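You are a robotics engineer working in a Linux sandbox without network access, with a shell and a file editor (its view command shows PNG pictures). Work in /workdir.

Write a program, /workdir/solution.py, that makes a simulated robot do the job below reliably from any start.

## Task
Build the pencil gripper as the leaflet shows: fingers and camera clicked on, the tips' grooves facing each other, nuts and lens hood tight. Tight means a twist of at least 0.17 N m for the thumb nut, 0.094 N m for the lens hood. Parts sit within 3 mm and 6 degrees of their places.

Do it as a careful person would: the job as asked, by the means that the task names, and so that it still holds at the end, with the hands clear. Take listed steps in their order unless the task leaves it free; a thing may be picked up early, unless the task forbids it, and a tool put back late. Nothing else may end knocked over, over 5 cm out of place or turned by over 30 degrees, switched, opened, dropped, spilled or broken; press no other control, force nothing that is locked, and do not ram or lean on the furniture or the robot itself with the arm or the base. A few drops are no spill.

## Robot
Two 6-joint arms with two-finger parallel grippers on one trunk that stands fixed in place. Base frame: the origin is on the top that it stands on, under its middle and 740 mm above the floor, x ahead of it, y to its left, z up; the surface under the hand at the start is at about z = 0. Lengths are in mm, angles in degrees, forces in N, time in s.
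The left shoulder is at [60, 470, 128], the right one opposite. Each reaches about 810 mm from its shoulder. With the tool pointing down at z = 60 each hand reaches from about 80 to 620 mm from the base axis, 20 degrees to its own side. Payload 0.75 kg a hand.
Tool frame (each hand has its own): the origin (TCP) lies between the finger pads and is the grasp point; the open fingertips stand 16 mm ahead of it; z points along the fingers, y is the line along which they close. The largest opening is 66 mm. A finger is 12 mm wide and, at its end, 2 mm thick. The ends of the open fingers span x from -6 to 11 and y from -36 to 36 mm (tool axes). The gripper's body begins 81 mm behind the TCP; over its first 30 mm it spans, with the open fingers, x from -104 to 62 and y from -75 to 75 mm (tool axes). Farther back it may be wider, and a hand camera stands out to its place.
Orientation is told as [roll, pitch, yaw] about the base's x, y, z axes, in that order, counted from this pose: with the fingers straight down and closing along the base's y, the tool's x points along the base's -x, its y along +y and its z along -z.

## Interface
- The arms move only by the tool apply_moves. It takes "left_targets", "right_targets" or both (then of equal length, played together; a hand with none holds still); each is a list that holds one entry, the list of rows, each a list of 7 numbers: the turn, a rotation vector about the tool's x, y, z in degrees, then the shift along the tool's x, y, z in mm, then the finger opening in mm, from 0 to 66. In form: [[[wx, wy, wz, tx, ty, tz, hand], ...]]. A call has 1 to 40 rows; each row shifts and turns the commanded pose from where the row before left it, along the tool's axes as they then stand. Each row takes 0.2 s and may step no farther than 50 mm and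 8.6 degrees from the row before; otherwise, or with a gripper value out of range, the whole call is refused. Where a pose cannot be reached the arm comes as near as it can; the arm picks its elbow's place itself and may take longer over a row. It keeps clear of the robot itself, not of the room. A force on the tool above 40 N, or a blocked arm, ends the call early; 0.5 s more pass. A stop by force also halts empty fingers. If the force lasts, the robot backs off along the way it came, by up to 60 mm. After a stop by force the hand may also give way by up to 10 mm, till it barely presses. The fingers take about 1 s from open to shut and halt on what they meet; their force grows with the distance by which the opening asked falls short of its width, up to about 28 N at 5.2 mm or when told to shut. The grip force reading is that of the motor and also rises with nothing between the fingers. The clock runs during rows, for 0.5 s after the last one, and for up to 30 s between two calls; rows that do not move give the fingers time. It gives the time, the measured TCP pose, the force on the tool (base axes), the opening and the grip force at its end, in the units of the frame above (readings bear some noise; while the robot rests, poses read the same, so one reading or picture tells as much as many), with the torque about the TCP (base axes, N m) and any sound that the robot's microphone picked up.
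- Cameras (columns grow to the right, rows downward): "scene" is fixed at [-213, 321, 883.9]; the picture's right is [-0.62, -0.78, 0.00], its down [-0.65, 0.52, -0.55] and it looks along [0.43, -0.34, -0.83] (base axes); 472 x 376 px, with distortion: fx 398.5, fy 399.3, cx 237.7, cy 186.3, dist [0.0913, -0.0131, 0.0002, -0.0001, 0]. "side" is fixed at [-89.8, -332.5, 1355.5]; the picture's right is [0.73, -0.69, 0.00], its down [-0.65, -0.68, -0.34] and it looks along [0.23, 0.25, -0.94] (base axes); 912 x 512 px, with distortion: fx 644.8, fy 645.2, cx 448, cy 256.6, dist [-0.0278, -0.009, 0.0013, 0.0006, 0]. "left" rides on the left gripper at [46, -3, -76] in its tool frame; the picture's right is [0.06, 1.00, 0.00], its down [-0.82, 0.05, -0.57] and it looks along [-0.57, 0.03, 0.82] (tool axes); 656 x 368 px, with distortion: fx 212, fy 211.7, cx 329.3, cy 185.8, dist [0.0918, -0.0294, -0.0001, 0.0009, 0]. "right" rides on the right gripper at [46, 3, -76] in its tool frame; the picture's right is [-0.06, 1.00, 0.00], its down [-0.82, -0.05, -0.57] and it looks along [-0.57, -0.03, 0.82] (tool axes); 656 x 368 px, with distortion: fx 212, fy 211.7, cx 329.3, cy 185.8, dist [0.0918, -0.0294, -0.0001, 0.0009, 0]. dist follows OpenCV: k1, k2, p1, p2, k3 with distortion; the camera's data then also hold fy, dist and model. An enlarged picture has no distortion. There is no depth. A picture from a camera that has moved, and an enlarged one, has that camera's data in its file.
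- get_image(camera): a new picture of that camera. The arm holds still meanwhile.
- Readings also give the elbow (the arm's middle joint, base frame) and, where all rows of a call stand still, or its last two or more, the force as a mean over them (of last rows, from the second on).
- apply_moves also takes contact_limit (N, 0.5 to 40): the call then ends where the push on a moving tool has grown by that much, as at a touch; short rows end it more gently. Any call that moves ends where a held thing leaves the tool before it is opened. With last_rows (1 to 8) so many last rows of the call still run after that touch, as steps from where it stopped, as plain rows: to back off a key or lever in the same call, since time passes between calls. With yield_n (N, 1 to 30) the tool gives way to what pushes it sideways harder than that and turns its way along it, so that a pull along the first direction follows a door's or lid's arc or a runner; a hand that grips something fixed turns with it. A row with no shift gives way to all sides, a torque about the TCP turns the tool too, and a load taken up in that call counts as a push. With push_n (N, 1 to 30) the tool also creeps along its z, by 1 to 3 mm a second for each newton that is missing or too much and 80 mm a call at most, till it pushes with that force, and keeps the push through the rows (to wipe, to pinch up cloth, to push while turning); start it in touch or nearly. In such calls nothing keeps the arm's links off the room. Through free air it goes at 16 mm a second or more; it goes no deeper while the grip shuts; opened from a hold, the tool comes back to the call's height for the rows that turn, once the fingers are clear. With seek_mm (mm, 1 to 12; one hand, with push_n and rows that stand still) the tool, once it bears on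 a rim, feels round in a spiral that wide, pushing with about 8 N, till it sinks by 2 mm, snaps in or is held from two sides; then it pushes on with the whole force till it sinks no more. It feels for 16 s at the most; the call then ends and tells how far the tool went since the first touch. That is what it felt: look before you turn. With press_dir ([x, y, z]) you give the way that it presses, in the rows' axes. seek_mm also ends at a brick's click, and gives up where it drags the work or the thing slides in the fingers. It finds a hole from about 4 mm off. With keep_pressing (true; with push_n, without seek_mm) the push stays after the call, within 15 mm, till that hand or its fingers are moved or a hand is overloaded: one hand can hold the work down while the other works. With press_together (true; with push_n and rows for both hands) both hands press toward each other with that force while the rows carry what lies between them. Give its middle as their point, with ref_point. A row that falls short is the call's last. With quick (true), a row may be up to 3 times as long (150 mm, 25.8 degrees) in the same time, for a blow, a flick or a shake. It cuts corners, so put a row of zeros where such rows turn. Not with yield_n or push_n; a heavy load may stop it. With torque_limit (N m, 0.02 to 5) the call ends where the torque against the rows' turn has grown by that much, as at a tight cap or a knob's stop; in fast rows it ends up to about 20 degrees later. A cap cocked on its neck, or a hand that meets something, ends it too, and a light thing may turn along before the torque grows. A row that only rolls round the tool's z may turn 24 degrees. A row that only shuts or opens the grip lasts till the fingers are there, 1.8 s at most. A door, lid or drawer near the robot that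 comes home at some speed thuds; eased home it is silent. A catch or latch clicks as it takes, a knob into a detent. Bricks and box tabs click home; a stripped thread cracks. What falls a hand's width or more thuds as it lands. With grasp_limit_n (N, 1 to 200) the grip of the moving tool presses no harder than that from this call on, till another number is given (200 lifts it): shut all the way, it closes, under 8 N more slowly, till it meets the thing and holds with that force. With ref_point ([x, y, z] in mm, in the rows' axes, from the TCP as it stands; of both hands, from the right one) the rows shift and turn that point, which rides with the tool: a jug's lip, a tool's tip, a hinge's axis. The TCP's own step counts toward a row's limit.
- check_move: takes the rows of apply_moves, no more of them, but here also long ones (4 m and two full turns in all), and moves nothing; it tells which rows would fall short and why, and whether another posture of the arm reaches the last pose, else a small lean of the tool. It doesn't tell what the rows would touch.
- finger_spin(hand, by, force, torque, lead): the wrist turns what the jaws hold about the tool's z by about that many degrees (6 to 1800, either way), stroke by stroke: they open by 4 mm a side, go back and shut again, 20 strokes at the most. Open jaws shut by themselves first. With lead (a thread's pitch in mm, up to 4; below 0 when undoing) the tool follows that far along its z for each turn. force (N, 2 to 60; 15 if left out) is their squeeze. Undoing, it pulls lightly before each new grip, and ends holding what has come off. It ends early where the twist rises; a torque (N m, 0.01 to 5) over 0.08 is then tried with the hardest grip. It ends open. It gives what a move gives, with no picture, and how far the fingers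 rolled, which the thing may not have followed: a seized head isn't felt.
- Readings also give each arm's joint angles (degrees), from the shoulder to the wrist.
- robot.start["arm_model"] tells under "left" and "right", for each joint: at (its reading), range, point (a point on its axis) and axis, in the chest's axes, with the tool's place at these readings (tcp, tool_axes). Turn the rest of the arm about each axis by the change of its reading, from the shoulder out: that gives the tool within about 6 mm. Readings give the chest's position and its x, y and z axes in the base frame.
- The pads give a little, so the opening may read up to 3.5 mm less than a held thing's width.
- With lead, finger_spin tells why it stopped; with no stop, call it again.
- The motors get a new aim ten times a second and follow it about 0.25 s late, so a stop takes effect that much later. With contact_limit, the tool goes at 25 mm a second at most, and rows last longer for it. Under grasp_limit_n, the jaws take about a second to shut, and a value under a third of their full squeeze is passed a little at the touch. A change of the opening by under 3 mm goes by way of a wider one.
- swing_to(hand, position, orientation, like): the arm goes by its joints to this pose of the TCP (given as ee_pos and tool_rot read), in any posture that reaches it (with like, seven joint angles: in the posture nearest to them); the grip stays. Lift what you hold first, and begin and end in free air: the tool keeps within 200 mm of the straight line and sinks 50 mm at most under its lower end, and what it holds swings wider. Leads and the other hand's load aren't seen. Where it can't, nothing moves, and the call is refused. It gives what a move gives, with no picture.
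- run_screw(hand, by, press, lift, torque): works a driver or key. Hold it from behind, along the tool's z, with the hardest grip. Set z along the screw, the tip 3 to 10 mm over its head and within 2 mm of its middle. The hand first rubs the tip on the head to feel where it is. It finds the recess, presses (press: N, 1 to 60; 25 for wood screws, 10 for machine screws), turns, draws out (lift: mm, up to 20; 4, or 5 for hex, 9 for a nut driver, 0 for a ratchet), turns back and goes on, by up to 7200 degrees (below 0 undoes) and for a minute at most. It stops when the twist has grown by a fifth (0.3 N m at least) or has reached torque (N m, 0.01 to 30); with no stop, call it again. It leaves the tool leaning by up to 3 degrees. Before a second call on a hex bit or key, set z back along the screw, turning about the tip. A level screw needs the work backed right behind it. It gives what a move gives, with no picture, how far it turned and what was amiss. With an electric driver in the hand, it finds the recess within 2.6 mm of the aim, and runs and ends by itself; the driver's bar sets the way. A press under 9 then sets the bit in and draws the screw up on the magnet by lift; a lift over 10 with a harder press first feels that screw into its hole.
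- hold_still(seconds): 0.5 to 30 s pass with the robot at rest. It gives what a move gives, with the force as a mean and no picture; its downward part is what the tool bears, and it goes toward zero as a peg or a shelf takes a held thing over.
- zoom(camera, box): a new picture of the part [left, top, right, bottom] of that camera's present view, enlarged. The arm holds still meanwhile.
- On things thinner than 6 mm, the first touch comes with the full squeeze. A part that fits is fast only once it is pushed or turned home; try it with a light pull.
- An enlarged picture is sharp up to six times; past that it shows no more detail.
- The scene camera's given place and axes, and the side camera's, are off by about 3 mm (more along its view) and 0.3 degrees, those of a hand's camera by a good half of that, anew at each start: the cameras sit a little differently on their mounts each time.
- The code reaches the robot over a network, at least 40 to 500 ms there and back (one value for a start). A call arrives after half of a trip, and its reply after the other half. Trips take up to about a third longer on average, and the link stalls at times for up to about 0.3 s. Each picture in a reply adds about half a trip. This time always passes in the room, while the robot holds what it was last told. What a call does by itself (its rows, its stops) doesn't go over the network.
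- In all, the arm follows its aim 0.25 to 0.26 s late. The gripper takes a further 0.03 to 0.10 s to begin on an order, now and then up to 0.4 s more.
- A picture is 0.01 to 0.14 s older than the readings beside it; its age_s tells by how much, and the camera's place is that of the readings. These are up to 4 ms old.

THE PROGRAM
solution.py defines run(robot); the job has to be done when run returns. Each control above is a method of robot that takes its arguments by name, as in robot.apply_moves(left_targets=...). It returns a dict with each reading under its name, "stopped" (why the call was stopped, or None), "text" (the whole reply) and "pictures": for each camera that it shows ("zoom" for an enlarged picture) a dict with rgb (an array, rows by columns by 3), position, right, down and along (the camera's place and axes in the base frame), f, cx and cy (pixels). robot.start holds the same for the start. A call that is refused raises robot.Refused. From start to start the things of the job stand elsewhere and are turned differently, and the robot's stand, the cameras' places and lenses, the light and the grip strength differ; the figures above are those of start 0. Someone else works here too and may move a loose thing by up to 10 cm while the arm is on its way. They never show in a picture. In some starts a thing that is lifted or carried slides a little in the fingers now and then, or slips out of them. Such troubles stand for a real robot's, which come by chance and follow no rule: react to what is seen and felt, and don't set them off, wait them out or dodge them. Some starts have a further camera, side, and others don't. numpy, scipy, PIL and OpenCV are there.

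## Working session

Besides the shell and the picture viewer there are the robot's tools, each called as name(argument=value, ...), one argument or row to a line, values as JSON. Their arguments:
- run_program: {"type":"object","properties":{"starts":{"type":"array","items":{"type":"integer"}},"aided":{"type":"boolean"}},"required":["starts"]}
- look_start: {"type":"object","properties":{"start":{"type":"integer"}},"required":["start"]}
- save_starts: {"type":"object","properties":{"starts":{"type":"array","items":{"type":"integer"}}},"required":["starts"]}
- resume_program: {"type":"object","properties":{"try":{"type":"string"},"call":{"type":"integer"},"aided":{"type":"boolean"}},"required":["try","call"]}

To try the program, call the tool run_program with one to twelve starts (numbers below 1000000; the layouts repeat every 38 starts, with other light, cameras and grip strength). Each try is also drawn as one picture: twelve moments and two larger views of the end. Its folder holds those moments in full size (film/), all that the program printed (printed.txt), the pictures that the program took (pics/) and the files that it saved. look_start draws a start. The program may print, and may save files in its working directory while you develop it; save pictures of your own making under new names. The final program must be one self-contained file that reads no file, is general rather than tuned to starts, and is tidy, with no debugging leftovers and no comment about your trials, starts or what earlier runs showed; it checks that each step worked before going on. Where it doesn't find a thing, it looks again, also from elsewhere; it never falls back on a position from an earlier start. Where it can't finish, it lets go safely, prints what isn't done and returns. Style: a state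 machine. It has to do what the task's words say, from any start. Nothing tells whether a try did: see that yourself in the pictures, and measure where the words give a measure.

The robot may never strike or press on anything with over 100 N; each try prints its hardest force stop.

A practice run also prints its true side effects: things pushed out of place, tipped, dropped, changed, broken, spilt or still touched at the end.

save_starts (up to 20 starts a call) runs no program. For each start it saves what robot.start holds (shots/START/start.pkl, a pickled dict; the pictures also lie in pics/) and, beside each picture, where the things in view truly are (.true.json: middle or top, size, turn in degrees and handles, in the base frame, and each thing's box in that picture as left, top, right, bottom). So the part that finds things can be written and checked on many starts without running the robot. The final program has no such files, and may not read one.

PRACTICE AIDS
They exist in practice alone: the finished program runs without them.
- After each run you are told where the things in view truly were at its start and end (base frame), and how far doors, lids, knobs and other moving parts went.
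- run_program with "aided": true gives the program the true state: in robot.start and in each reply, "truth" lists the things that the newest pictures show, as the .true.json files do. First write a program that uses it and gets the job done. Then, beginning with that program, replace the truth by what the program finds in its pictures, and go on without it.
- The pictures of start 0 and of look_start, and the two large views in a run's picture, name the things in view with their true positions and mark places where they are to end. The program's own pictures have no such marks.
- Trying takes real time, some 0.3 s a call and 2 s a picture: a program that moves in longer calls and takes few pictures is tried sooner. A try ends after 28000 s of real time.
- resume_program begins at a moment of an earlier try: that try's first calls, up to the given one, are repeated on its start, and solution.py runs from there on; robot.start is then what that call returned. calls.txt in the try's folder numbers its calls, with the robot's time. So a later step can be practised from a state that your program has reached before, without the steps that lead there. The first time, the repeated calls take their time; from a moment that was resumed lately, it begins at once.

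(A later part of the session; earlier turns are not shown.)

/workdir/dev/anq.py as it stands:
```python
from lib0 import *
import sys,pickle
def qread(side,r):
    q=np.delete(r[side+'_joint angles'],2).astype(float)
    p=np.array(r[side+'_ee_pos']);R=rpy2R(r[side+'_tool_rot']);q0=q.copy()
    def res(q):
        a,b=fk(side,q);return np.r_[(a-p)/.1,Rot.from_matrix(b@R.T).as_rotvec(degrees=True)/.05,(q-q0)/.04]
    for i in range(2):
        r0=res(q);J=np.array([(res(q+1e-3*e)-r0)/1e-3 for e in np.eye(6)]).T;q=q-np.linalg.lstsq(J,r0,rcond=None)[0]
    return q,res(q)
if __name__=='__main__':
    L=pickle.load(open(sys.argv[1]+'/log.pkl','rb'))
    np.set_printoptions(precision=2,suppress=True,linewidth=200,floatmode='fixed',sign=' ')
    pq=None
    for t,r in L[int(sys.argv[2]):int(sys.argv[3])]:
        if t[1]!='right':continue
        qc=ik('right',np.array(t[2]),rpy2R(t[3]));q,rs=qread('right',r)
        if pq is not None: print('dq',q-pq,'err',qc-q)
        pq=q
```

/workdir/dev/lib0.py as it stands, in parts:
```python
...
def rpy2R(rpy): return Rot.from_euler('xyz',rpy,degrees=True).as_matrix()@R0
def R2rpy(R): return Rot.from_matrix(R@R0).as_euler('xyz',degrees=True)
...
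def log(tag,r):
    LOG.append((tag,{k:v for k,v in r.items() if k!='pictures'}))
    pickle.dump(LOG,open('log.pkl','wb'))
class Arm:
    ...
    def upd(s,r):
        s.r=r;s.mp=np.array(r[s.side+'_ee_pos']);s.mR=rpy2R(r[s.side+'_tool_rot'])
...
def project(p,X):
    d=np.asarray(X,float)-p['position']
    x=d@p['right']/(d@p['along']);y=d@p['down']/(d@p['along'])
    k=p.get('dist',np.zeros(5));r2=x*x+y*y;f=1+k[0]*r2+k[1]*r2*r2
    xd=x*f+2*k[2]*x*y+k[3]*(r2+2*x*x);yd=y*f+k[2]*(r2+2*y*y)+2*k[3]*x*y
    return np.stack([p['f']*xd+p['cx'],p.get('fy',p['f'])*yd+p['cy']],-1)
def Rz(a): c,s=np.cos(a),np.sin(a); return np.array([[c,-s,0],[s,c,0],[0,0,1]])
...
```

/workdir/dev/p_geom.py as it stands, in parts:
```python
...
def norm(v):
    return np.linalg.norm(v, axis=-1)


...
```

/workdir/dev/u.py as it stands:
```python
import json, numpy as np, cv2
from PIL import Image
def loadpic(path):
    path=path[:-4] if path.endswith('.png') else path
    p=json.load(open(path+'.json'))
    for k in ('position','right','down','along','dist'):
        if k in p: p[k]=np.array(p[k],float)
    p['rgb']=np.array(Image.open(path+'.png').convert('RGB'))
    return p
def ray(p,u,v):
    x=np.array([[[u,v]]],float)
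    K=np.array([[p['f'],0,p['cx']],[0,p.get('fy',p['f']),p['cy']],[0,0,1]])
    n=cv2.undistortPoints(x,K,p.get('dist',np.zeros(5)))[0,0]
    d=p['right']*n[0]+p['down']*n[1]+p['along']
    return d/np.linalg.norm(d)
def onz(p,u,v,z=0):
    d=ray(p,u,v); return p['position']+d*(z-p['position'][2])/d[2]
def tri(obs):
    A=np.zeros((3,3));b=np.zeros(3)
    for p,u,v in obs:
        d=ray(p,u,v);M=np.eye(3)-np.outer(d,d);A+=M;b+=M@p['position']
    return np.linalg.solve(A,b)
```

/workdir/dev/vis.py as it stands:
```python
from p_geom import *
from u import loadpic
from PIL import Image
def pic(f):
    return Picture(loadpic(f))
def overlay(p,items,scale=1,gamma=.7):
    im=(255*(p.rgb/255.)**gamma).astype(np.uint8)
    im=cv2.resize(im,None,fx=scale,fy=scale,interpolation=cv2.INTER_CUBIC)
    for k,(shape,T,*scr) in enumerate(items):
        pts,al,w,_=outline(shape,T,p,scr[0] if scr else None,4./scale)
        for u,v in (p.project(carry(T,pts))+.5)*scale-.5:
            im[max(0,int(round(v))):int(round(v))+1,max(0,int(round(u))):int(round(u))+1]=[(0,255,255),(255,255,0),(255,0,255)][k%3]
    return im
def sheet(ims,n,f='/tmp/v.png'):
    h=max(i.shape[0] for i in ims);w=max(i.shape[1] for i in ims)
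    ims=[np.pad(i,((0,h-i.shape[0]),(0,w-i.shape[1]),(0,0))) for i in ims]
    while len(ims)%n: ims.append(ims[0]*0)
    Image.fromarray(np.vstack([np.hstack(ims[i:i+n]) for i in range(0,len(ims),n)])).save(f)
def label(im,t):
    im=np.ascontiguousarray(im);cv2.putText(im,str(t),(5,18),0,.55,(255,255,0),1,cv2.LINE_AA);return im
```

run_program(
  starts=[0,2],
)

```text
start 0: the program ran to its end; ended at 481 s after 483 calls; force stops 0; side effects: none; picture: runs/011_start0/film.png
truly, at the start (base frame, mm): gripper motor middle [488.0, 218.0, 28.0], turned -159.0 degrees; driver board middle [349.0, 167.0, 18.0], turned -83.0 degrees; light ring middle [151.0, 64.0, 4.0], turned 135.0 degrees; motor shell middle [91.0, 262.0, 12.0], turned -96.0 degrees; jaw guide middle [217.0, 238.0, 8.0], turned -84.0 degrees; pinion middle [288.0, 73.0, 5.0], turned 64.0 degrees; slotted cover middle [320.0, 274.0, 15.0], turned -117.0 degrees; ball bearing middle [177.0, -109.0, 5.0], turned -13.0 degrees; toothed jaw middle [255.0, -281.0, 17.0], turned 113.0 degrees; grooved tip middle [129.0, -355.0, 15.0], turned 74.0 degrees; toothed jaw middle [247.0, -176.0, 17.0], turned -59.0 degrees; grooved tip middle [193.0, -179.0, 15.0], turned -21.0 degrees; camera post middle [168.0, -257.0, 25.0], turned 127.0 degrees; thumb nut middle [371.0, 85.0, 12.0], turned 35.0 degrees; gripper finger middle [232.0, -352.0, 26.0], turned -75.0 degrees; thumb nut middle [329.0, -391.0, 12.0], turned -73.0 degrees
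truly, at the end (base frame, mm): gripper motor middle [488.0, 218.0, 28.0], turned -159.0 degrees; driver board middle [349.0, 167.0, 18.0], turned -83.0 degrees; light ring middle [151.0, 64.0, 4.0], turned 135.0 degrees; motor shell middle [91.0, 262.0, 12.0], turned -96.0 degrees; jaw guide middle [217.0, 238.0, 8.0], turned -84.0 degrees; pinion middle [288.0, 73.0, 5.0], turned 64.0 degrees; slotted cover middle [320.0, 274.0, 15.0], turned -117.0 degrees; ball bearing middle [177.0, -109.0, 5.0], turned -13.0 degrees; toothed jaw middle [255.0, -281.0, 17.0], turned 113.0 degrees; grooved tip middle [129.0, -355.0, 15.0], turned 74.0 degrees; toothed jaw middle [247.0, -176.0, 17.0], turned -59.0 degrees; grooved tip middle [193.0, -179.0, 15.0], turned -21.0 degrees; camera post middle [168.0, -257.0, 25.0], turned 127.0 degrees; thumb nut middle [371.0, 85.0, 12.0], turned 35.0 degrees; gripper finger middle [232.0, -352.0, 26.0], turned -75.0 degrees; thumb nut middle [329.0, -391.0, 12.0], turned -73.0 degrees
t: 2.4
left_ee_pos: [280.5, 298.5, 193.2]
left_tool_rot: [1.0, 1.1, 0.1]
left_contact_force: [5.1, -5.5, 1.2]
left_wrist_torque: [0.08, 0.16, 0.02]
left_gripper_width: 66.0
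left_grasp_force: 0.1
left_joint angles: [38.0, -13.6, 0.0, 111.4, -0.1, 83.7, 38.1]
left_elbow: [50.0, 478.0, 434.0]
right_ee_pos: [298.8, -190.1, 252.5]
right_tool_rot: [-0.3, 0.4, 0.1]
right_contact_force: [-0.6, -1.0, -0.1]
right_wrist_torque: [-0.02, 0.03, 0.0]
right_gripper_width: 66.0
right_grasp_force: 0.2
right_joint angles: [49.4, 2.2, 0.0, 82.8, 0.1, 95.6, 49.3]
right_elbow: [106.0, -416.1, 426.0]
chest position: [0.1, 0.1, 128.0]
chest axes: [[1.0, 0.0, 0.0], [0.0, 1.0, 0.0], [0.0, 0.0, 1.0]]
right hand would fall short: row 2 (row 2: the arm is stretched; short by 749.0 mm and 0.0 degrees; no clear posture reaches the last pose from here)

start 2: the program ran to its end; ended at 495 s after 483 calls; force stops 0; side effects: none; picture: runs/011_start2/film.png
truly, at the start (base frame, mm): gripper motor middle [455.0, -32.0, 28.0], turned -49.0 degrees; driver board middle [466.0, 185.0, 18.0], turned -79.0 degrees; light ring middle [138.0, 130.0, 4.0], turned -159.0 degrees; motor shell middle [202.0, -69.0, 12.0], turned -122.0 degrees; jaw guide middle [91.0, 291.0, 8.0], turned 93.0 degrees; pinion middle [435.0, 34.0, 5.0], turned 74.0 degrees; slotted cover middle [327.0, 304.0, 15.0], turned -108.0 degrees; ball bearing middle [220.0, 39.0, 5.0], turned 40.0 degrees; toothed jaw middle [348.0, -219.0, 17.0], turned -179.0 degrees; grooved tip middle [318.0, -320.0, 15.0], turned -1.0 degrees; toothed jaw middle [207.0, -295.0, 17.0], turned 164.0 degrees; grooved tip middle [455.0, -251.0, 15.0], turned 37.0 degrees; camera post middle [377.0, -287.0, 25.0], turned -46.0 degrees; thumb nut middle [367.0, -155.0, 12.0], turned 42.0 degrees; gripper finger middle [424.0, -190.0, 26.0], turned -144.0 degrees; thumb nut middle [536.0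, -363.0, 12.0], turned 56.0 degrees
truly, at the end (base frame, mm): gripper motor middle [455.0, -32.0, 28.0], turned -49.0 degrees; driver board middle [466.0, 185.0, 18.0], turned -79.0 degrees; light ring middle [138.0, 130.0, 4.0], turned -159.0 degrees; motor shell middle [199.0, -67.0, 12.0], turned -120.0 degrees; jaw guide middle [91.0, 291.0, 8.0], turned 93.0 degrees; pinion middle [435.0, 34.0, 5.0], turned 74.0 degrees; slotted cover middle [327.0, 304.0, 15.0], turned -108.0 degrees; ball bearing middle [220.0, 39.0, 5.0], turned 40.0 degrees; toothed jaw middle [348.0, -219.0, 17.0], turned -179.0 degrees; grooved tip middle [318.0, -320.0, 15.0], turned -1.0 degrees; toothed jaw middle [207.0, -295.0, 17.0], turned 164.0 degrees; grooved tip middle [455.0, -251.0, 15.0], turned 37.0 degrees; camera post middle [377.0, -287.0, 25.0], turned -46.0 degrees; thumb nut middle [367.0, -155.0, 12.0], turned 42.0 degrees; gripper finger middle [424.0, -190.0, 26.0], turned -144.0 degrees; thumb nut middle [536.0, -363.0, 12.0], turned 56.0 degrees
t: 2.5
left_ee_pos: [281.0, 298.2, 192.9]
left_tool_rot: [1.1, 1.3, 0.0]
left_contact_force: [4.6, -5.7, 2.3]
left_wrist_torque: [0.14, 0.16, 0.02]
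left_gripper_width: 66.0
left_grasp_force: 0.2
left_joint angles: [38.0, -13.4, 0.0, 111.2, -0.1, 83.8, 37.9]
left_elbow: [51.0, 476.7, 434.1]
right_ee_pos: [303.3, -182.9, 252.4]
right_tool_rot: [-0.4, 0.5, 0.1]
right_contact_force: [-0.1, 0.8, -0.5]
right_wrist_torque: [0.12, -0.07, 0.02]
right_gripper_width: 66.0
right_grasp_force: 0.1
right_joint angles: [49.7, 3.9, 0.0, 80.6, 0.1, 96.2, 49.5]
right_elbow: [112.0, -408.9, 422.8]
chest position: [0.1, 0.0, 128.0]
chest axes: [[1.0, 0.0, 0.0], [0.0, 1.0, 0.0], [0.0, 0.0, 1.0]]
right hand would fall short: row 2 (row 2: the arm is stretched; short by 748.0 mm and 0.0 degrees; no clear posture reaches the last pose from here)
```

```bash
cd /workdir; ls -la --time-style=full-iso runs/ runs/01[1-9]* | head -40
```

```text
runs/:
total 48
drwxr-xr-x 12 agent agent 4096 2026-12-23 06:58:57.843608862 +0000 .
drwxr-xr-x  7 agent agent 4096 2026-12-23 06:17:41.719720062 +0000 ..
drwxr-xr-x  4 agent agent 4096 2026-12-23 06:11:10.563737628 +0000 003_start0
drwxr-xr-x  4 agent agent 4096 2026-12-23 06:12:01.255735351 +0000 004_start0
drwxr-xr-x  4 agent agent 4096 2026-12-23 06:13:53.675730303 +0000 005_start0
drwxr-xr-x  4 agent agent 4096 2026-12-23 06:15:47.843725176 +0000 006_start0
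drwxr-xr-x  4 agent agent 4096 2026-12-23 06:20:23.423712800 +0000 007_start0
drwxr-xr-x  4 agent agent 4096 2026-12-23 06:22:16.803707708 +0000 008_start1
drwxr-xr-x  4 agent agent 4096 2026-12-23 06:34:28.907674830 +0000 009_start0
drwxr-xr-x  4 agent agent 4096 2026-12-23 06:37:15.103667366 +0000 010_start0
drwxr-xr-x  4 agent agent 4096 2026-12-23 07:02:30.339599319 +0000 011_start0
drwxr-xr-x  4 agent agent 4096 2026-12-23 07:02:31.039599287 +0000 011_start2

runs/011_start0:
total 2184
drwxr-xr-x  4 agent agent    4096 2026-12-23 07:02:30.339599319 +0000 .
drwxr-xr-x 12 agent agent    4096 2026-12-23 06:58:57.843608862 +0000 ..
-rw-r--r--  1 agent agent   11369 1970-01-01 00:00:00.000000000 +0000 calls.txt
drwxr-xr-x  2 agent agent    4096 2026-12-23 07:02:30.323599319 +0000 film
-rw-r--r--  1 agent agent 1154161 1970-01-01 00:00:00.000000000 +0000 film.png
-rw-r--r--  1 agent agent 1037969 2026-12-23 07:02:19.831599791 +0000 log.pkl
drwxr-xr-x  2 agent agent    4096 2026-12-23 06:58:58.220488392 +0000 pics
-rw-r--r--  1 agent agent     833 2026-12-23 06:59:00.019608764 +0000 printed.txt
-rw-r--r--  1 agent agent    4189 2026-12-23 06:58:57.849507661 +0000 solution.py

runs/011_start2:
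total 2248
drwxr-xr-x  4 agent agent    4096 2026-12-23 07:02:31.039599287 +0000 .
drwxr-xr-x 12 agent agent    4096 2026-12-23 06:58:57.843608862 +0000 ..
-rw-r--r--  1 agent agent   11372 1970-01-01 00:00:00.000000000 +0000 calls.txt
drwxr-xr-x  2 agent agent    4096 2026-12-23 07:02:31.023599288 +0000 film
-rw-r--r--  1 agent agent 1218279 1970-01-01 00:00:00.000000000 +0000 film.png
-rw-r--r--  1 agent agent 1038002 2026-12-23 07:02:20.655599754 +0000 log.pkl
drwxr-xr-x  2 agent agent    4096 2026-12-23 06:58:58.058545090 +0000 pics
-rw-r--r--  1 agent agent     833 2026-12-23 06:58:59.899701473 +0000 printed.txt
-rw-r--r--  1 agent agent    4189 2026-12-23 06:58:57.703416124 +0000 solution.py
```

```bash
cd /workdir/dev; cat > anst.py <<'E'
from anq import *
import cv2
np.set_printoptions(precision=2,suppress=True,linewidth=200,floatmode='fixed',sign=' ')
D={}
for run in('011_start0','011_start2'):
  L=pickle.load(open(f'../runs/{run}/log.pkl','rb'))
  print(run,'lowest',[min((r[s+'_ee_pos'] for t,r in L),key=lambda p:p[2]) for s in('left','right')],[r['stopped'] for t,r in L if r['stopped']][:3])
  for s in('left','right'):
    Q=[qread(s,r)[0] for t,r in L]
    for i in range(2,len(L)-1,2):
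        c=L[i][0][1][s];D.setdefault((run,s),[]).append((len(c),c[0]-Q[i-1],Q[i]-Q[i-1],Q[i+1]-Q[i]))
im=np.full((3*330,6*260,3),255,np.uint8)
sc=np.array([.7,2.2,1.2,1,1,1])
for k,(key,d) in enumerate(D.items()):
    for m,c,dq,dq2 in d:
        for j in range(6):
            cv2.circle(im,(int(j*260+130+c[j]/sc[j]*95),int((m-1)*330+165-dq[j]/sc[j]*95)),2,[(255,0,0),(0,150,0),(0,0,255),(0,0,0)][k],-1)
for m in range(3):
    for j in range(6):
        cv2.line(im,(j*260,m*330+165+130),(j*260+260,m*330+165-130),(180,180,180));cv2.line(im,(j*260+130,m*330),(j*260+130,m*330+330),(180,180,180))
Image.fromarray(im).save('/tmp/v.png')
for key,d in D.items(): print(key,np.std([x[3] for x in d],0))
E
python anst.py
```

```text
011_start0 lowest [[274.3, 302.8, 154.7], [250.4, -116.5, 29.0]] []
011_start2 lowest [[275.7, 310.5, 156.0], [271.4, -105.1, 19.8]] []
('011_start0', 'left') [ 0.05  0.07  0.08  0.05  0.07  0.07]
('011_start0', 'right') [ 0.04  0.12  0.09  0.05  0.08  0.07]
('011_start2', 'left') [ 0.04  0.06  0.05  0.05  0.06  0.05]
('011_start2', 'right') [ 0.05  0.12  0.07  0.07  0.09  0.08]
```

View /tmp/v.png

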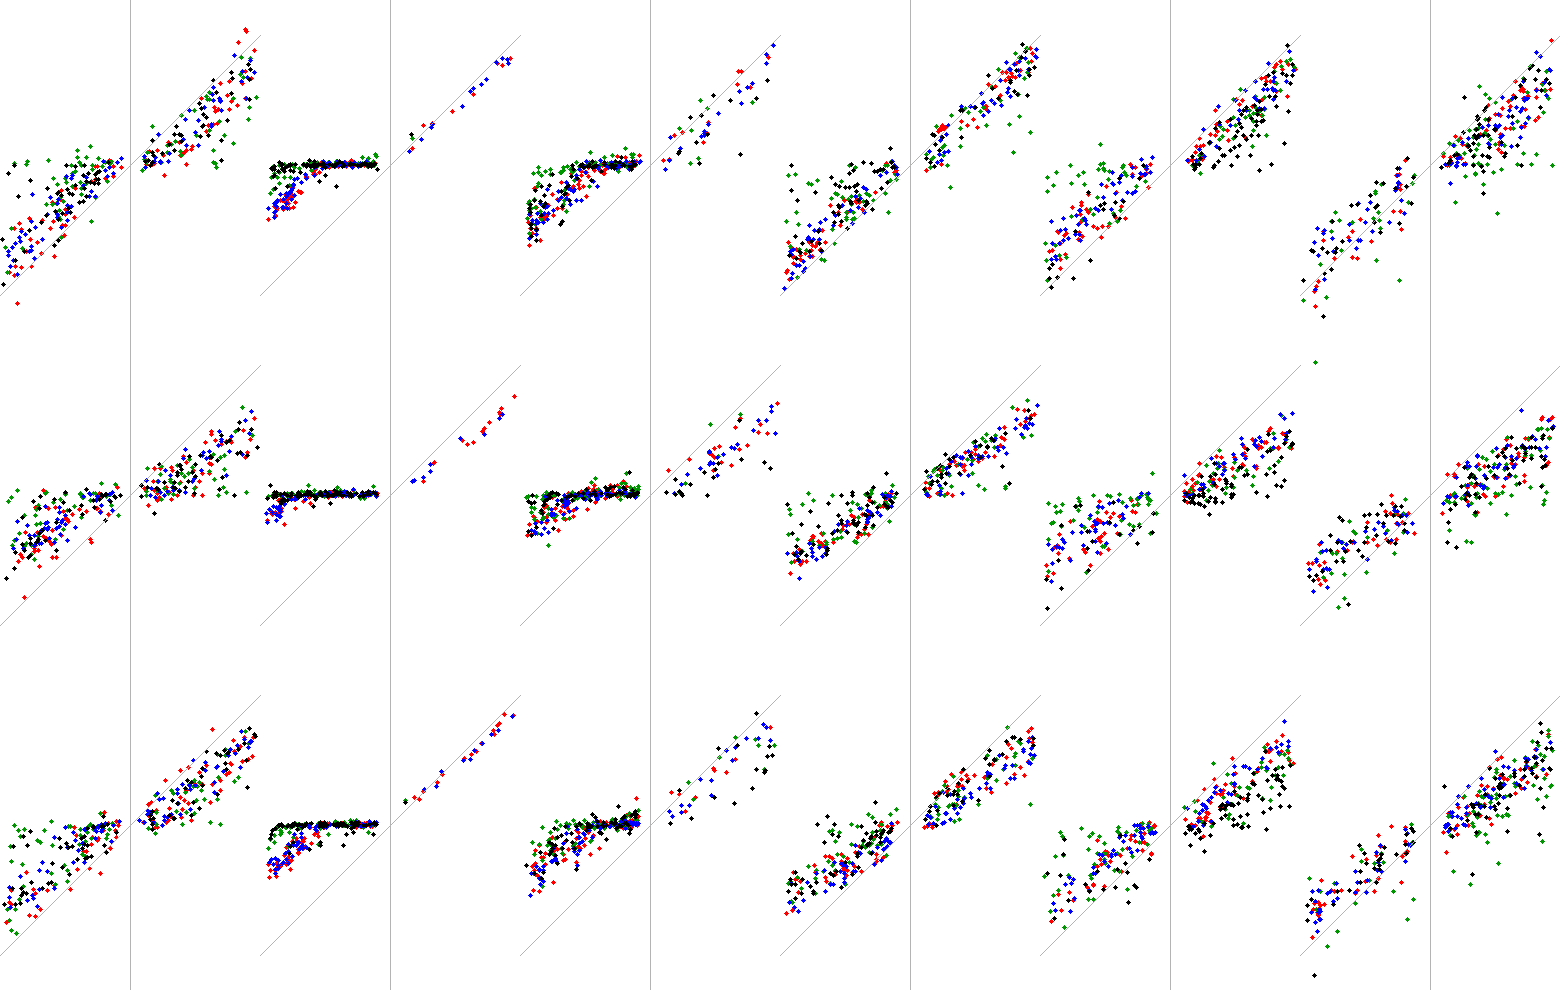

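```bash
cd /workdir
cat > dev/x_grip.py <<'E'
def run(robot):
    A={s:Arm(robot,s) for s in('left','right')}
    def swing(s,p,rpy):
        a=A[s];r=robot.swing_to(hand=s,position=list(map(float,p)),orientation=list(map(float,rpy)));a.p=np.array(p,float);a.R=rpy2R(rpy);a.upd(r);log(('go',s,list(p),list(rpy),66,'swing'),r);return r
    def shot(cam,X=None,z=None,box=None):
        if X is not None:
            u,v=project(LAST[cam],X);w,h=656/z/2,368/z/2;u=min(max(u,w),656-w);v=min(max(v,h),368-h);box=[u-w,v-h,u+w,v+h]
        r=robot.get_image(camera=cam) if box is None else robot.zoom(camera=cam,box=list(map(float,box)))
        if box is None: LAST[cam]=r['pictures'][cam]
        log(('pic',cam,box),{**A['left'].r,**{k:v for k,v in RR[0].items()}})
    LAST={};RR=[None]
    def go(s,*a,**k): RR[0]=A[s].go(*a,hold=5,**k)
    swing('left',[280,300,230],[0,0,0]);swing('right',[280,-200,200],[0,0,0])
    # own fingers
    for s,p in(('right',[120,-120,150]),('left',[420,400,150])):
        go(s,p,rpy2R([0,0,0]))
        for op in(66,45,25,8,0):
            go(s,op=op);shot(s);shot(s,box=[164,90,492,274]);shot(s,box=[246,110,410,202])
        go(s,op=66)
    go('right',[250,-100,200]);go('left',[280,300,260])
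    R=Rz(np.radians(-90))@rpy2R([0,-75,0]);X=np.array([250,-100,250.])
    d=np.array([-.2,0,1]);d/=np.linalg.norm(d)
    go('left',X-R@d*270-R@np.array([46,0,-76]),R)
    for yaw,op in((0,66),(0,20),(45,66),(90,66),(90,20),(135,66),(180,66),(180,20),(-45,66),(-90,66)):
        if yaw==-45: go('right',R=rpy2R([0,0,60]))
        go('right',R=rpy2R([0,0,yaw]),op=op);shot('left');shot('left',X+[0,0,20],2.4);shot('left',X-[0,0,30],5)
    go('right',R=rpy2R([0,0,0]));go('left',[280,300,260],rpy2R([0,0,0]))
    for p,yaw in(([400,-420,110],0),([400,-480,110],0),([400,-560,110],0),([330,-470,90],0)):
        go('right',p,rpy2R([0,0,yaw]));shot('right');shot('right',box=[200,0,456,144])
E
cat dev/lib0.py dev/x_grip.py > solution.py
```

```text
(no output)
```

run_program(
  starts=[0],
)

```text
start 0: the program ran to its end; ended at 113 s after 104 calls; force stops 0; side effects: none; picture: runs/012_start0/film.png
truly, at the start (base frame, mm): gripper motor middle [488.0, 218.0, 28.0], turned -159.0 degrees; driver board middle [349.0, 167.0, 18.0], turned -83.0 degrees; light ring middle [151.0, 64.0, 4.0], turned 135.0 degrees; motor shell middle [91.0, 262.0, 12.0], turned -96.0 degrees; jaw guide middle [217.0, 238.0, 8.0], turned -84.0 degrees; pinion middle [288.0, 73.0, 5.0], turned 64.0 degrees; slotted cover middle [320.0, 274.0, 15.0], turned -117.0 degrees; ball bearing middle [177.0, -109.0, 5.0], turned -13.0 degrees; toothed jaw middle [255.0, -281.0, 17.0], turned 113.0 degrees; grooved tip middle [129.0, -355.0, 15.0], turned 74.0 degrees; toothed jaw middle [247.0, -176.0, 17.0], turned -59.0 degrees; grooved tip middle [193.0, -179.0, 15.0], turned -21.0 degrees; camera post middle [168.0, -257.0, 25.0], turned 127.0 degrees; thumb nut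 middle [371.0, 85.0, 12.0], turned 35.0 degrees; gripper finger middle [232.0, -352.0, 26.0], turned -75.0 degrees; thumb nut middle [329.0, -391.0, 12.0], turned -73.0 degrees
truly, at the end (base frame, mm): gripper motor middle [488.0, 218.0, 28.0], turned -159.0 degrees; driver board middle [349.0, 167.0, 18.0], turned -83.0 degrees; light ring middle [151.0, 64.0, 4.0], turned 135.0 degrees; motor shell middle [91.0, 262.0, 12.0], turned -96.0 degrees; jaw guide middle [217.0, 238.0, 8.0], turned -84.0 degrees; pinion middle [288.0, 73.0, 5.0], turned 64.0 degrees; slotted cover middle [320.0, 274.0, 15.0], turned -117.0 degrees; ball bearing middle [177.0, -109.0, 5.0], turned -13.0 degrees; toothed jaw middle [255.0, -281.0, 17.0], turned 113.0 degrees; grooved tip middle [129.0, -355.0, 15.0], turned 74.0 degrees; toothed jaw middle [247.0, -176.0, 17.0], turned -59.0 degrees; grooved tip middle [193.0, -179.0, 15.0], turned -21.0 degrees; camera post middle [168.0, -257.0, 25.0], turned 127.0 degrees; thumb nut middle [371.0, 85.0, 12.0], turned 35.0 degrees; gripper finger middle [232.0, -352.0, 26.0], turned -75.0 degrees; thumb nut middle [329.0, -391.0, 12.0], turned -73.0 degrees
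```

```bash
cd /workdir/dev; cat > m.py <<'E'
# m.py RUN COLS SCALE idx... : montage of a run's pictures by order index
from vis import *
import glob,sys
F=sorted(glob.glob(glob.glob(f'../runs/{sys.argv[1]}*')[0]+'/pics/*.png'),key=lambda f:int(f.split('/')[-1].split('_')[0]))
ims=[];sc=float(sys.argv[3])
for a in sys.argv[4:]:
  for i in (range(*map(int,a.split(':'))) if ':' in a else [int(a)]):
    im=np.array(Image.open(F[i]).convert('RGB'));im=(255*(im/255.)**.55).astype(np.uint8)
    ims.append(label(cv2.resize(im,None,fx=sc,fy=sc,interpolation=cv2.INTER_AREA),f'{i} '+F[i].split('/')[-1][:-4]))
sheet(ims,int(sys.argv[2]))
E
ls ../runs/012_start0/pics/*.png | wc -l; python m.py 012 3 .9 4:19
```

```text
72
```

View /tmp/v.png

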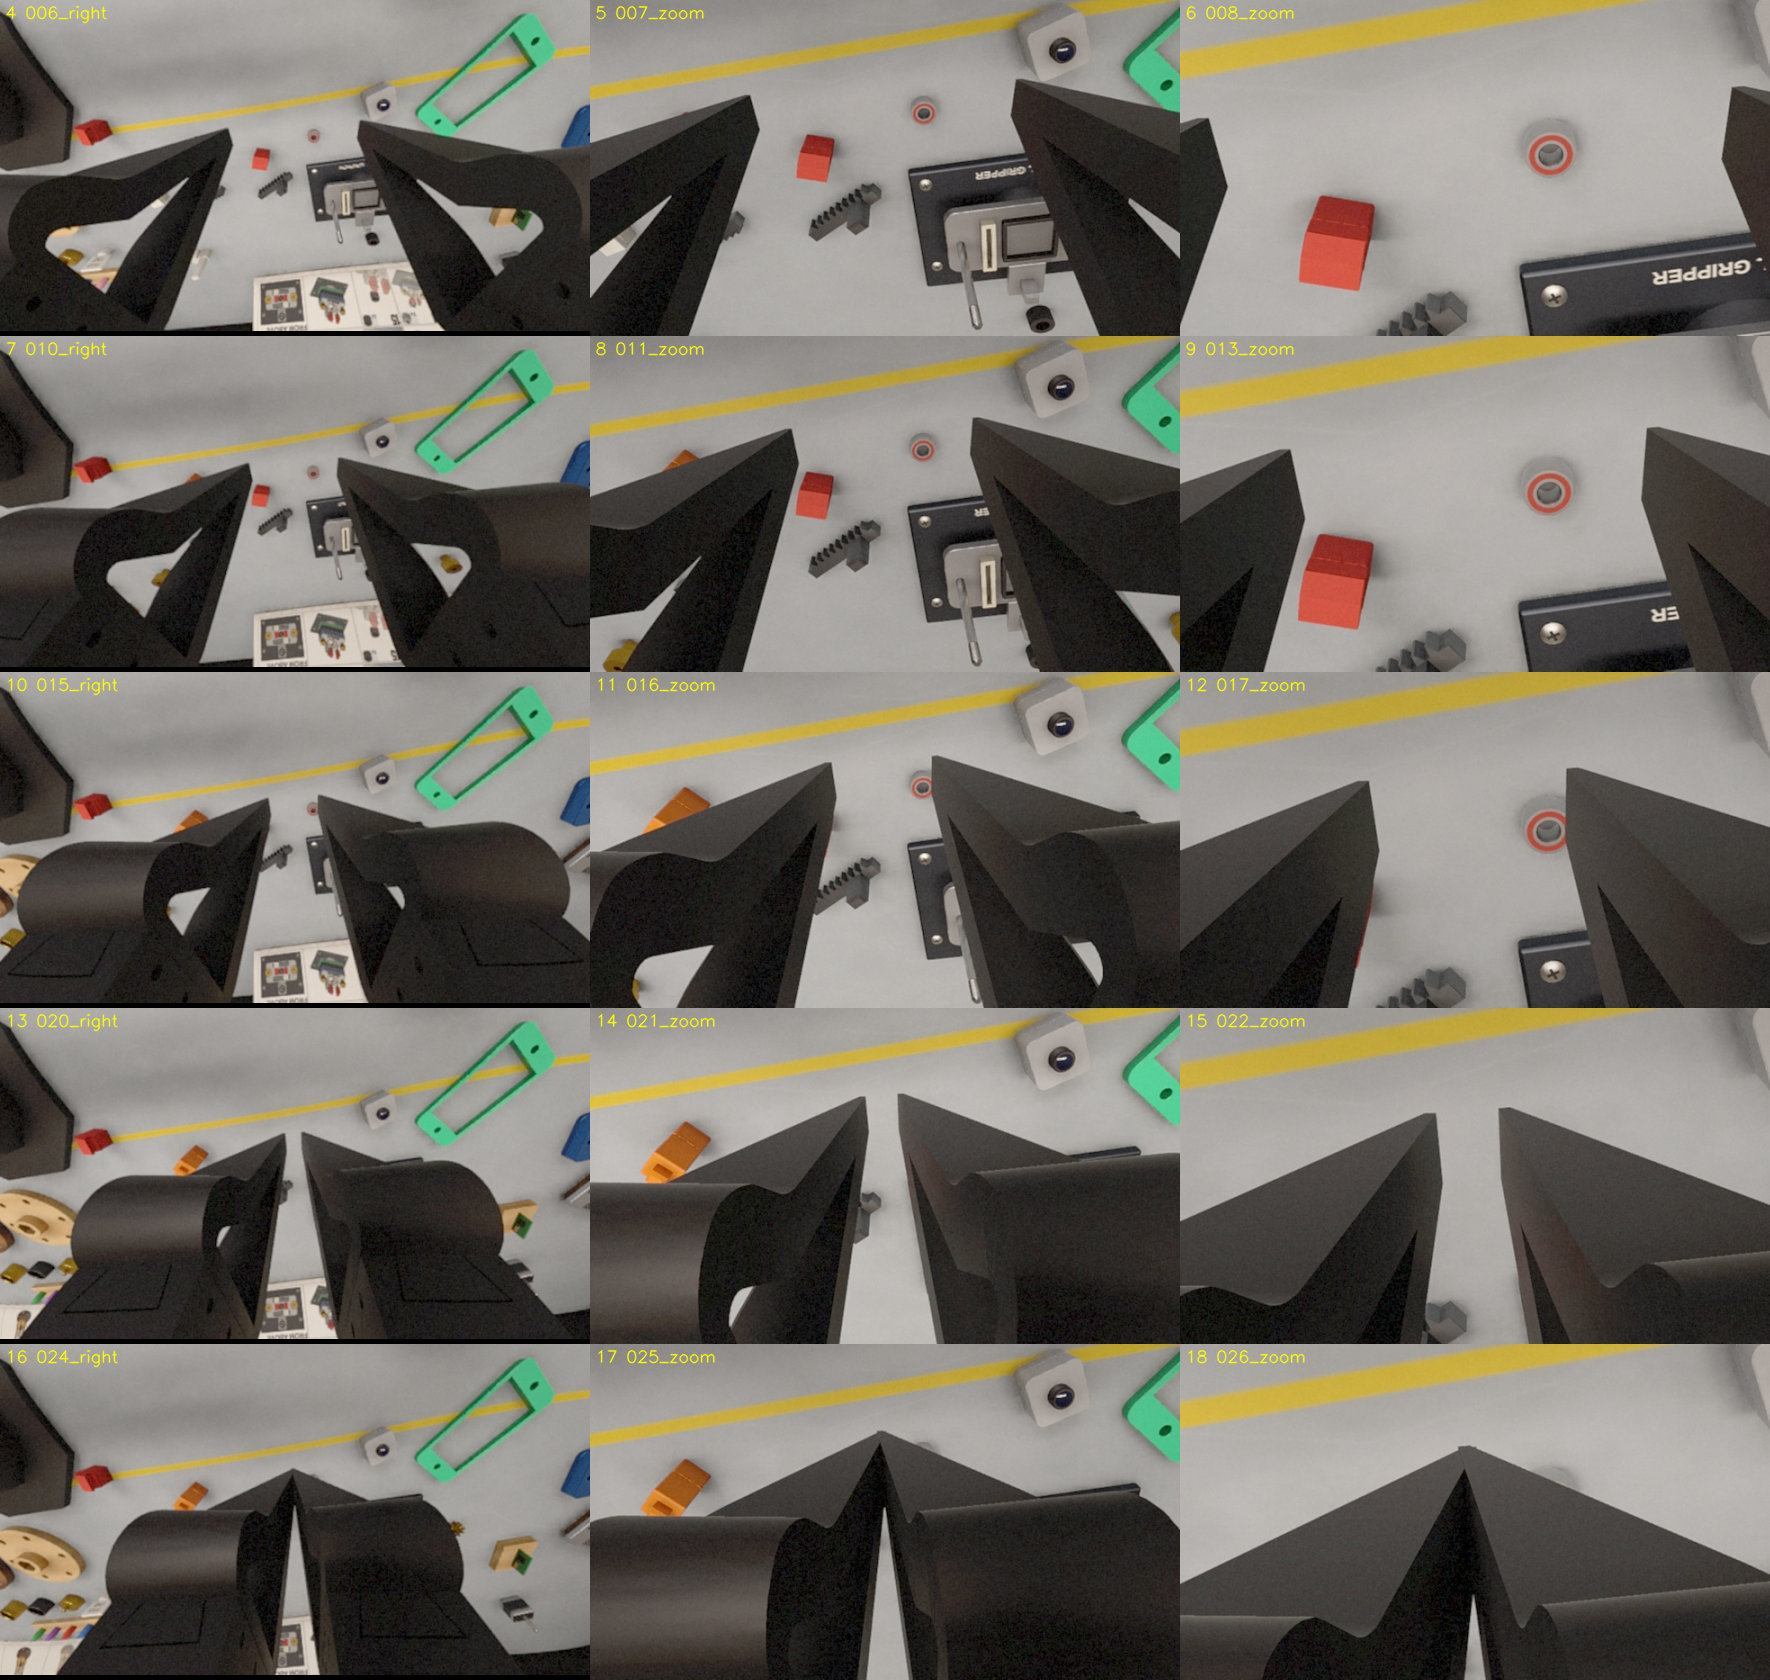

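```bash
cd /workdir/dev; python m.py 012 3 .95 34 35 36 37 38 39 43 44 45 52 53 54 61 62 63
```

```text
(no output)
```

View /tmp/v.png

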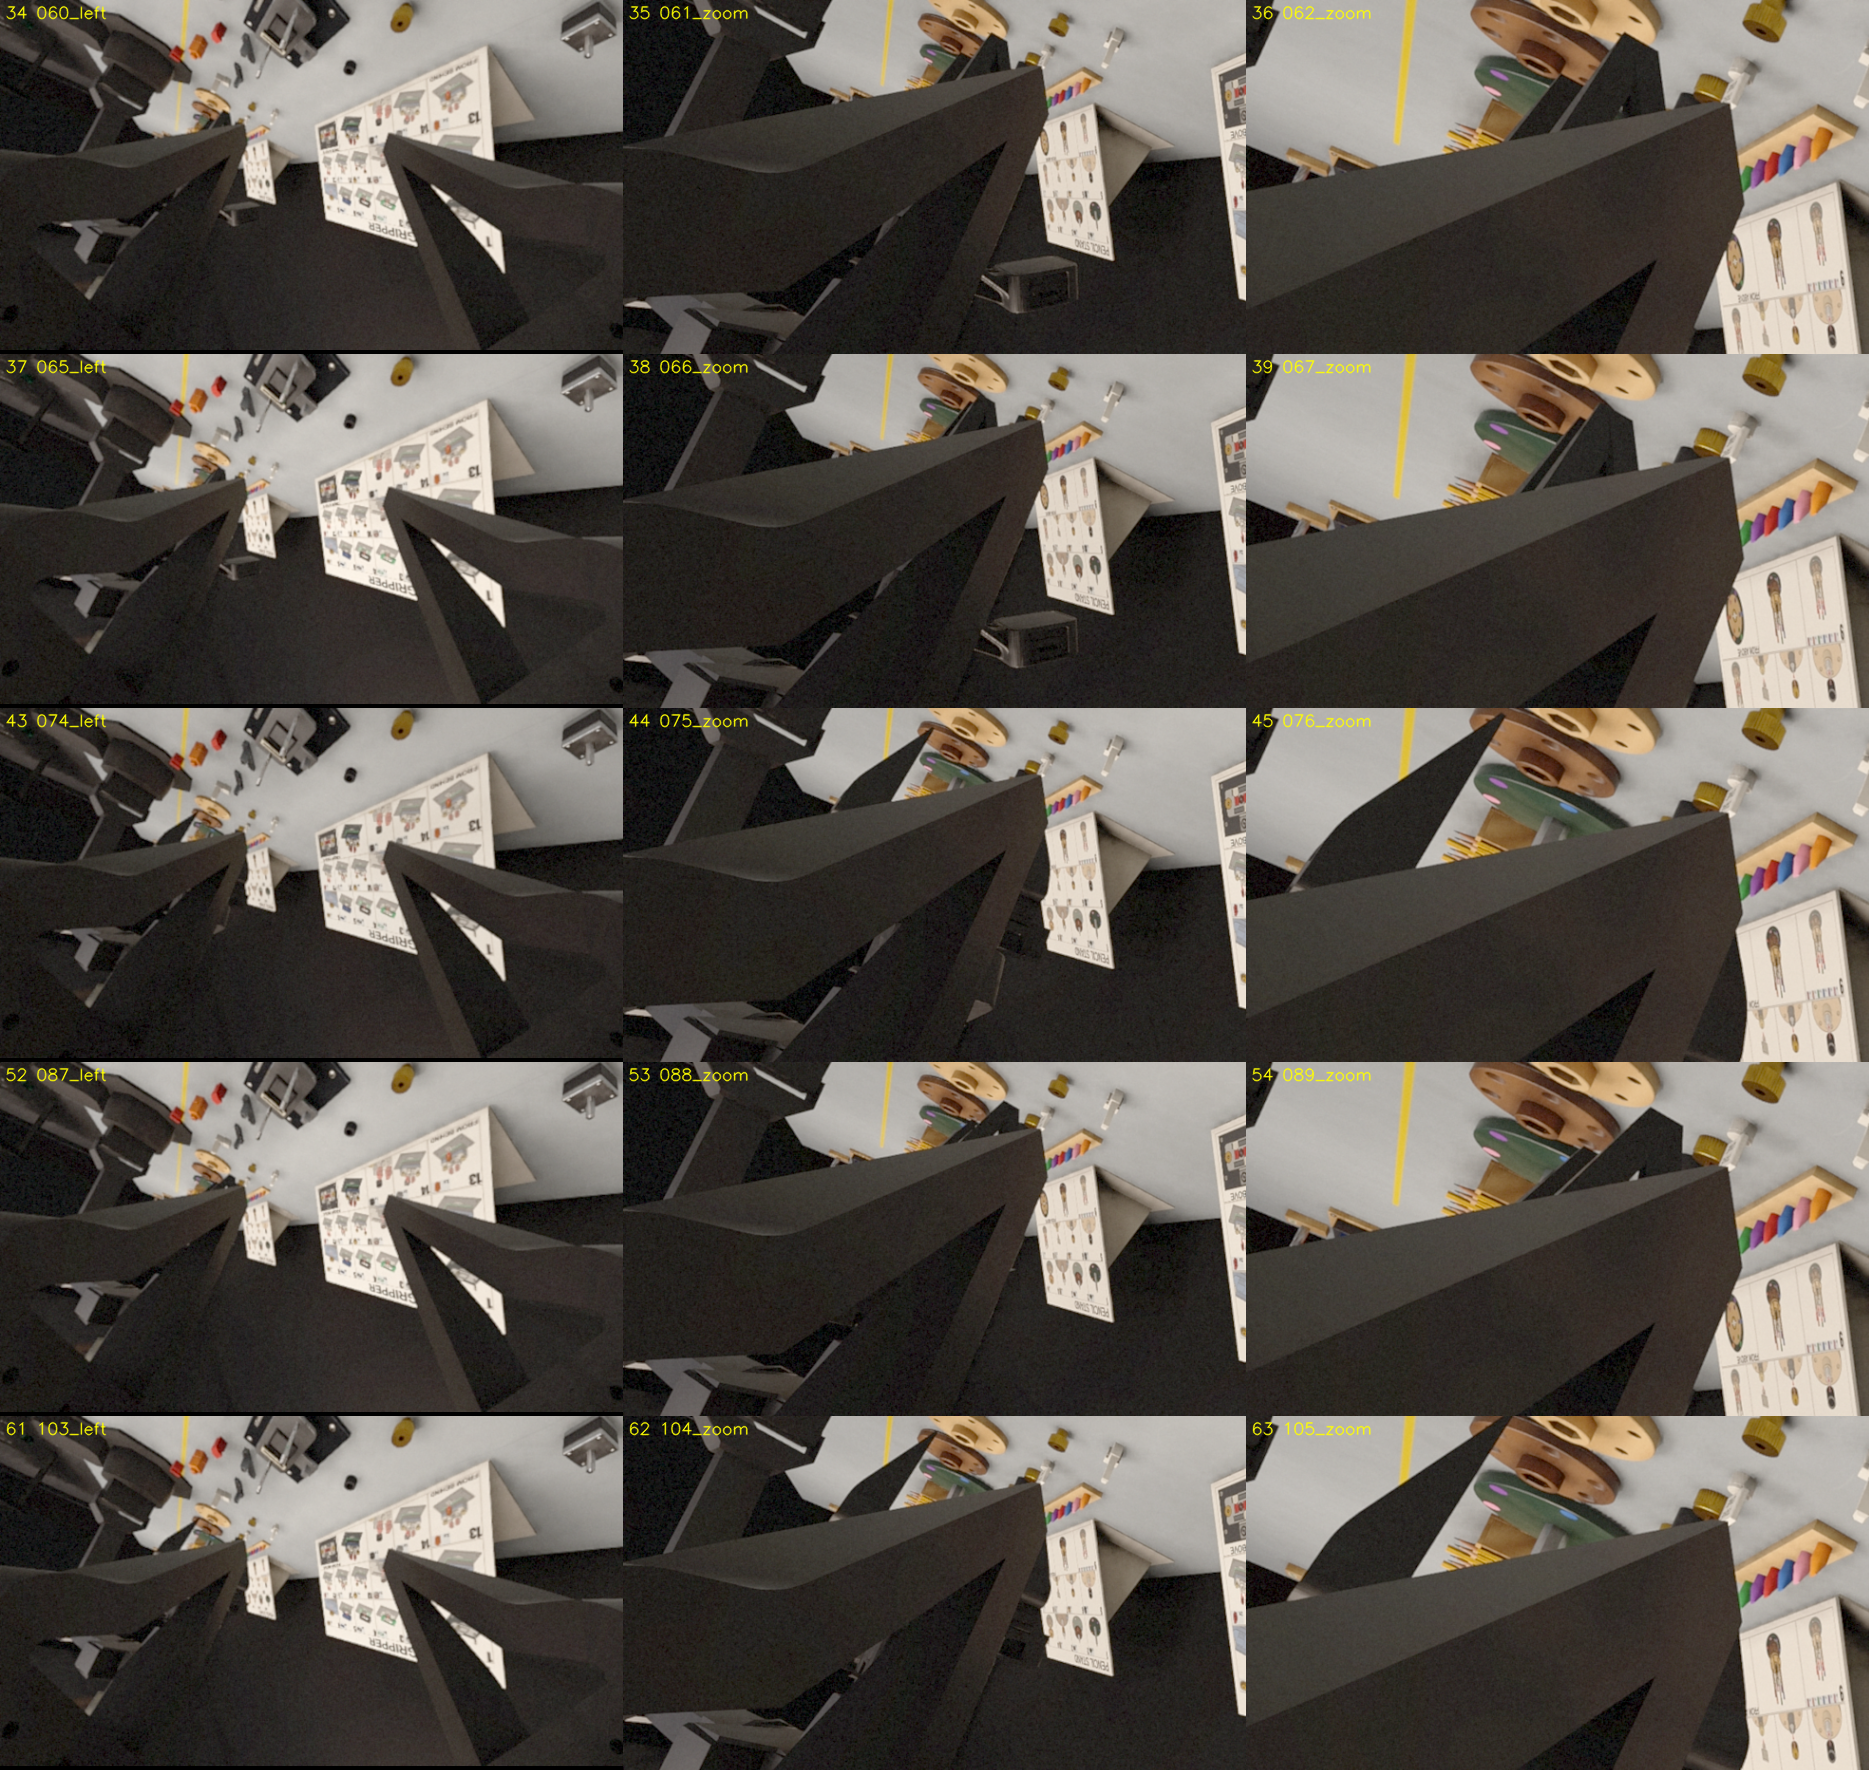

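```bash
cd /workdir; cat > dev/x_grip2.py <<'E'
def run(robot):
    A={s:Arm(robot,s) for s in('left','right')}
    def swing(s,p,rpy):
        a=A[s];r=robot.swing_to(hand=s,position=list(map(float,p)),orientation=list(map(float,rpy)));a.p=np.array(p,float);a.R=rpy2R(rpy);a.upd(r);log(('go',s,list(p),list(rpy),66,'swing'),r);return r
    side=robot.start['pictures']['side']
    def shot(X,z):
        u,v=project(side,X);w,h=912/z/2,512/z/2
        robot.zoom(camera='side',box=list(map(float,[u-w,v-h,u+w,v+h])))
    swing('left',[300,450,230],[0,0,0])
    X=np.array([120,230,200.]);v=X-side['position'];v/=np.linalg.norm(v)
    X=np.array([150,150,260.]);v=X-side['position'];v/=np.linalg.norm(v)
    z=np.array([0.1,1,0.]);z-=v*(v@z);z/=np.linalg.norm(z)
    R=np.c_[v,np.cross(z,v),z]
    swing('right',X,R2rpy(R))
    for roll,op in((0,66),(0,20),(90,20),(180,40)):
        r=A['right'].go(R=R@Rz(np.radians(roll)),op=op,hold=5);print(r['right_ee_pos'],r['right_tool_rot'],R2rpy(A['right'].R))
        shot(X-60*z,6);shot(X-100*z,3.5)
E
cat dev/lib0.py dev/x_grip2.py > solution.py
```

```text
(no output)
```

run_program(
  starts=[0],
)

```text
start 0: the program crashed; ended at 3 s after 2 calls; force stops 0; side effects: none; picture: runs/013_start0/film.png
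truly, at the start (base frame, mm): gripper motor middle [488.0, 218.0, 28.0], turned -159.0 degrees; driver board middle [349.0, 167.0, 18.0], turned -83.0 degrees; light ring middle [151.0, 64.0, 4.0], turned 135.0 degrees; motor shell middle [91.0, 262.0, 12.0], turned -96.0 degrees; jaw guide middle [217.0, 238.0, 8.0], turned -84.0 degrees; pinion middle [288.0, 73.0, 5.0], turned 64.0 degrees; slotted cover middle [320.0, 274.0, 15.0], turned -117.0 degrees; ball bearing middle [177.0, -109.0, 5.0], turned -13.0 degrees; toothed jaw middle [255.0, -281.0, 17.0], turned 113.0 degrees; grooved tip middle [129.0, -355.0, 15.0], turned 74.0 degrees; toothed jaw middle [247.0, -176.0, 17.0], turned -59.0 degrees; grooved tip middle [193.0, -179.0, 15.0], turned -21.0 degrees; camera post middle [168.0, -257.0, 25.0], turned 127.0 degrees; thumb nut middle [371.0, 85.0, 12.0], turned 35.0 degrees; gripper finger middle [232.0, -352.0, 26.0], turned -75.0 degrees; thumb nut middle [329.0, -391.0, 12.0], turned -73.0 degrees
truly, at the end (base frame, mm): gripper motor middle [488.0, 218.0, 28.0], turned -159.0 degrees; driver board middle [349.0, 167.0, 18.0], turned -83.0 degrees; light ring middle [151.0, 64.0, 4.0], turned 135.0 degrees; motor shell middle [91.0, 262.0, 12.0], turned -96.0 degrees; jaw guide middle [217.0, 238.0, 8.0], turned -84.0 degrees; pinion middle [288.0, 73.0, 5.0], turned 64.0 degrees; slotted cover middle [320.0, 274.0, 15.0], turned -117.0 degrees; ball bearing middle [177.0, -109.0, 5.0], turned -13.0 degrees; toothed jaw middle [255.0, -281.0, 17.0], turned 113.0 degrees; grooved tip middle [129.0, -355.0, 15.0], turned 74.0 degrees; toothed jaw middle [247.0, -176.0, 17.0], turned -59.0 degrees; grooved tip middle [193.0, -179.0, 15.0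], turned -21.0 degrees; camera post middle [168.0, -257.0, 25.0], turned 127.0 degrees; thumb nut middle [371.0, 85.0, 12.0], turned 35.0 degrees; gripper finger middle [232.0, -352.0, 26.0], turned -75.0 degrees; thumb nut middle [329.0, -391.0, 12.0], turned -73.0 degrees
Traceback (most recent call last):
  File "solution.py", line 66, in run
    swing('right',X,R2rpy(R))
    ~~~~~^^^^^^^^^^^^^^^^^^^^
  File "solution.py", line 56, in swing
    a=A[s];r=robot.swing_to(hand=s,position=list(map(float,p)),orientation=list(map(float,rpy)));a.p=np.array(p,float);a.R=rpy2R(rpy);a.upd(r);log(('go',s,list(p),list(rpy),66,'swing'),r);return r
             ~~~~~~~~~~~~~~^^^^^^^^^^^^^^^^^^^^^^^^^^^^^^^^^^^^^^^^^^^^^^^^^^^^^^^^^^^^^^^^^^^^^
Refused: it found no way there; nothing moved
```

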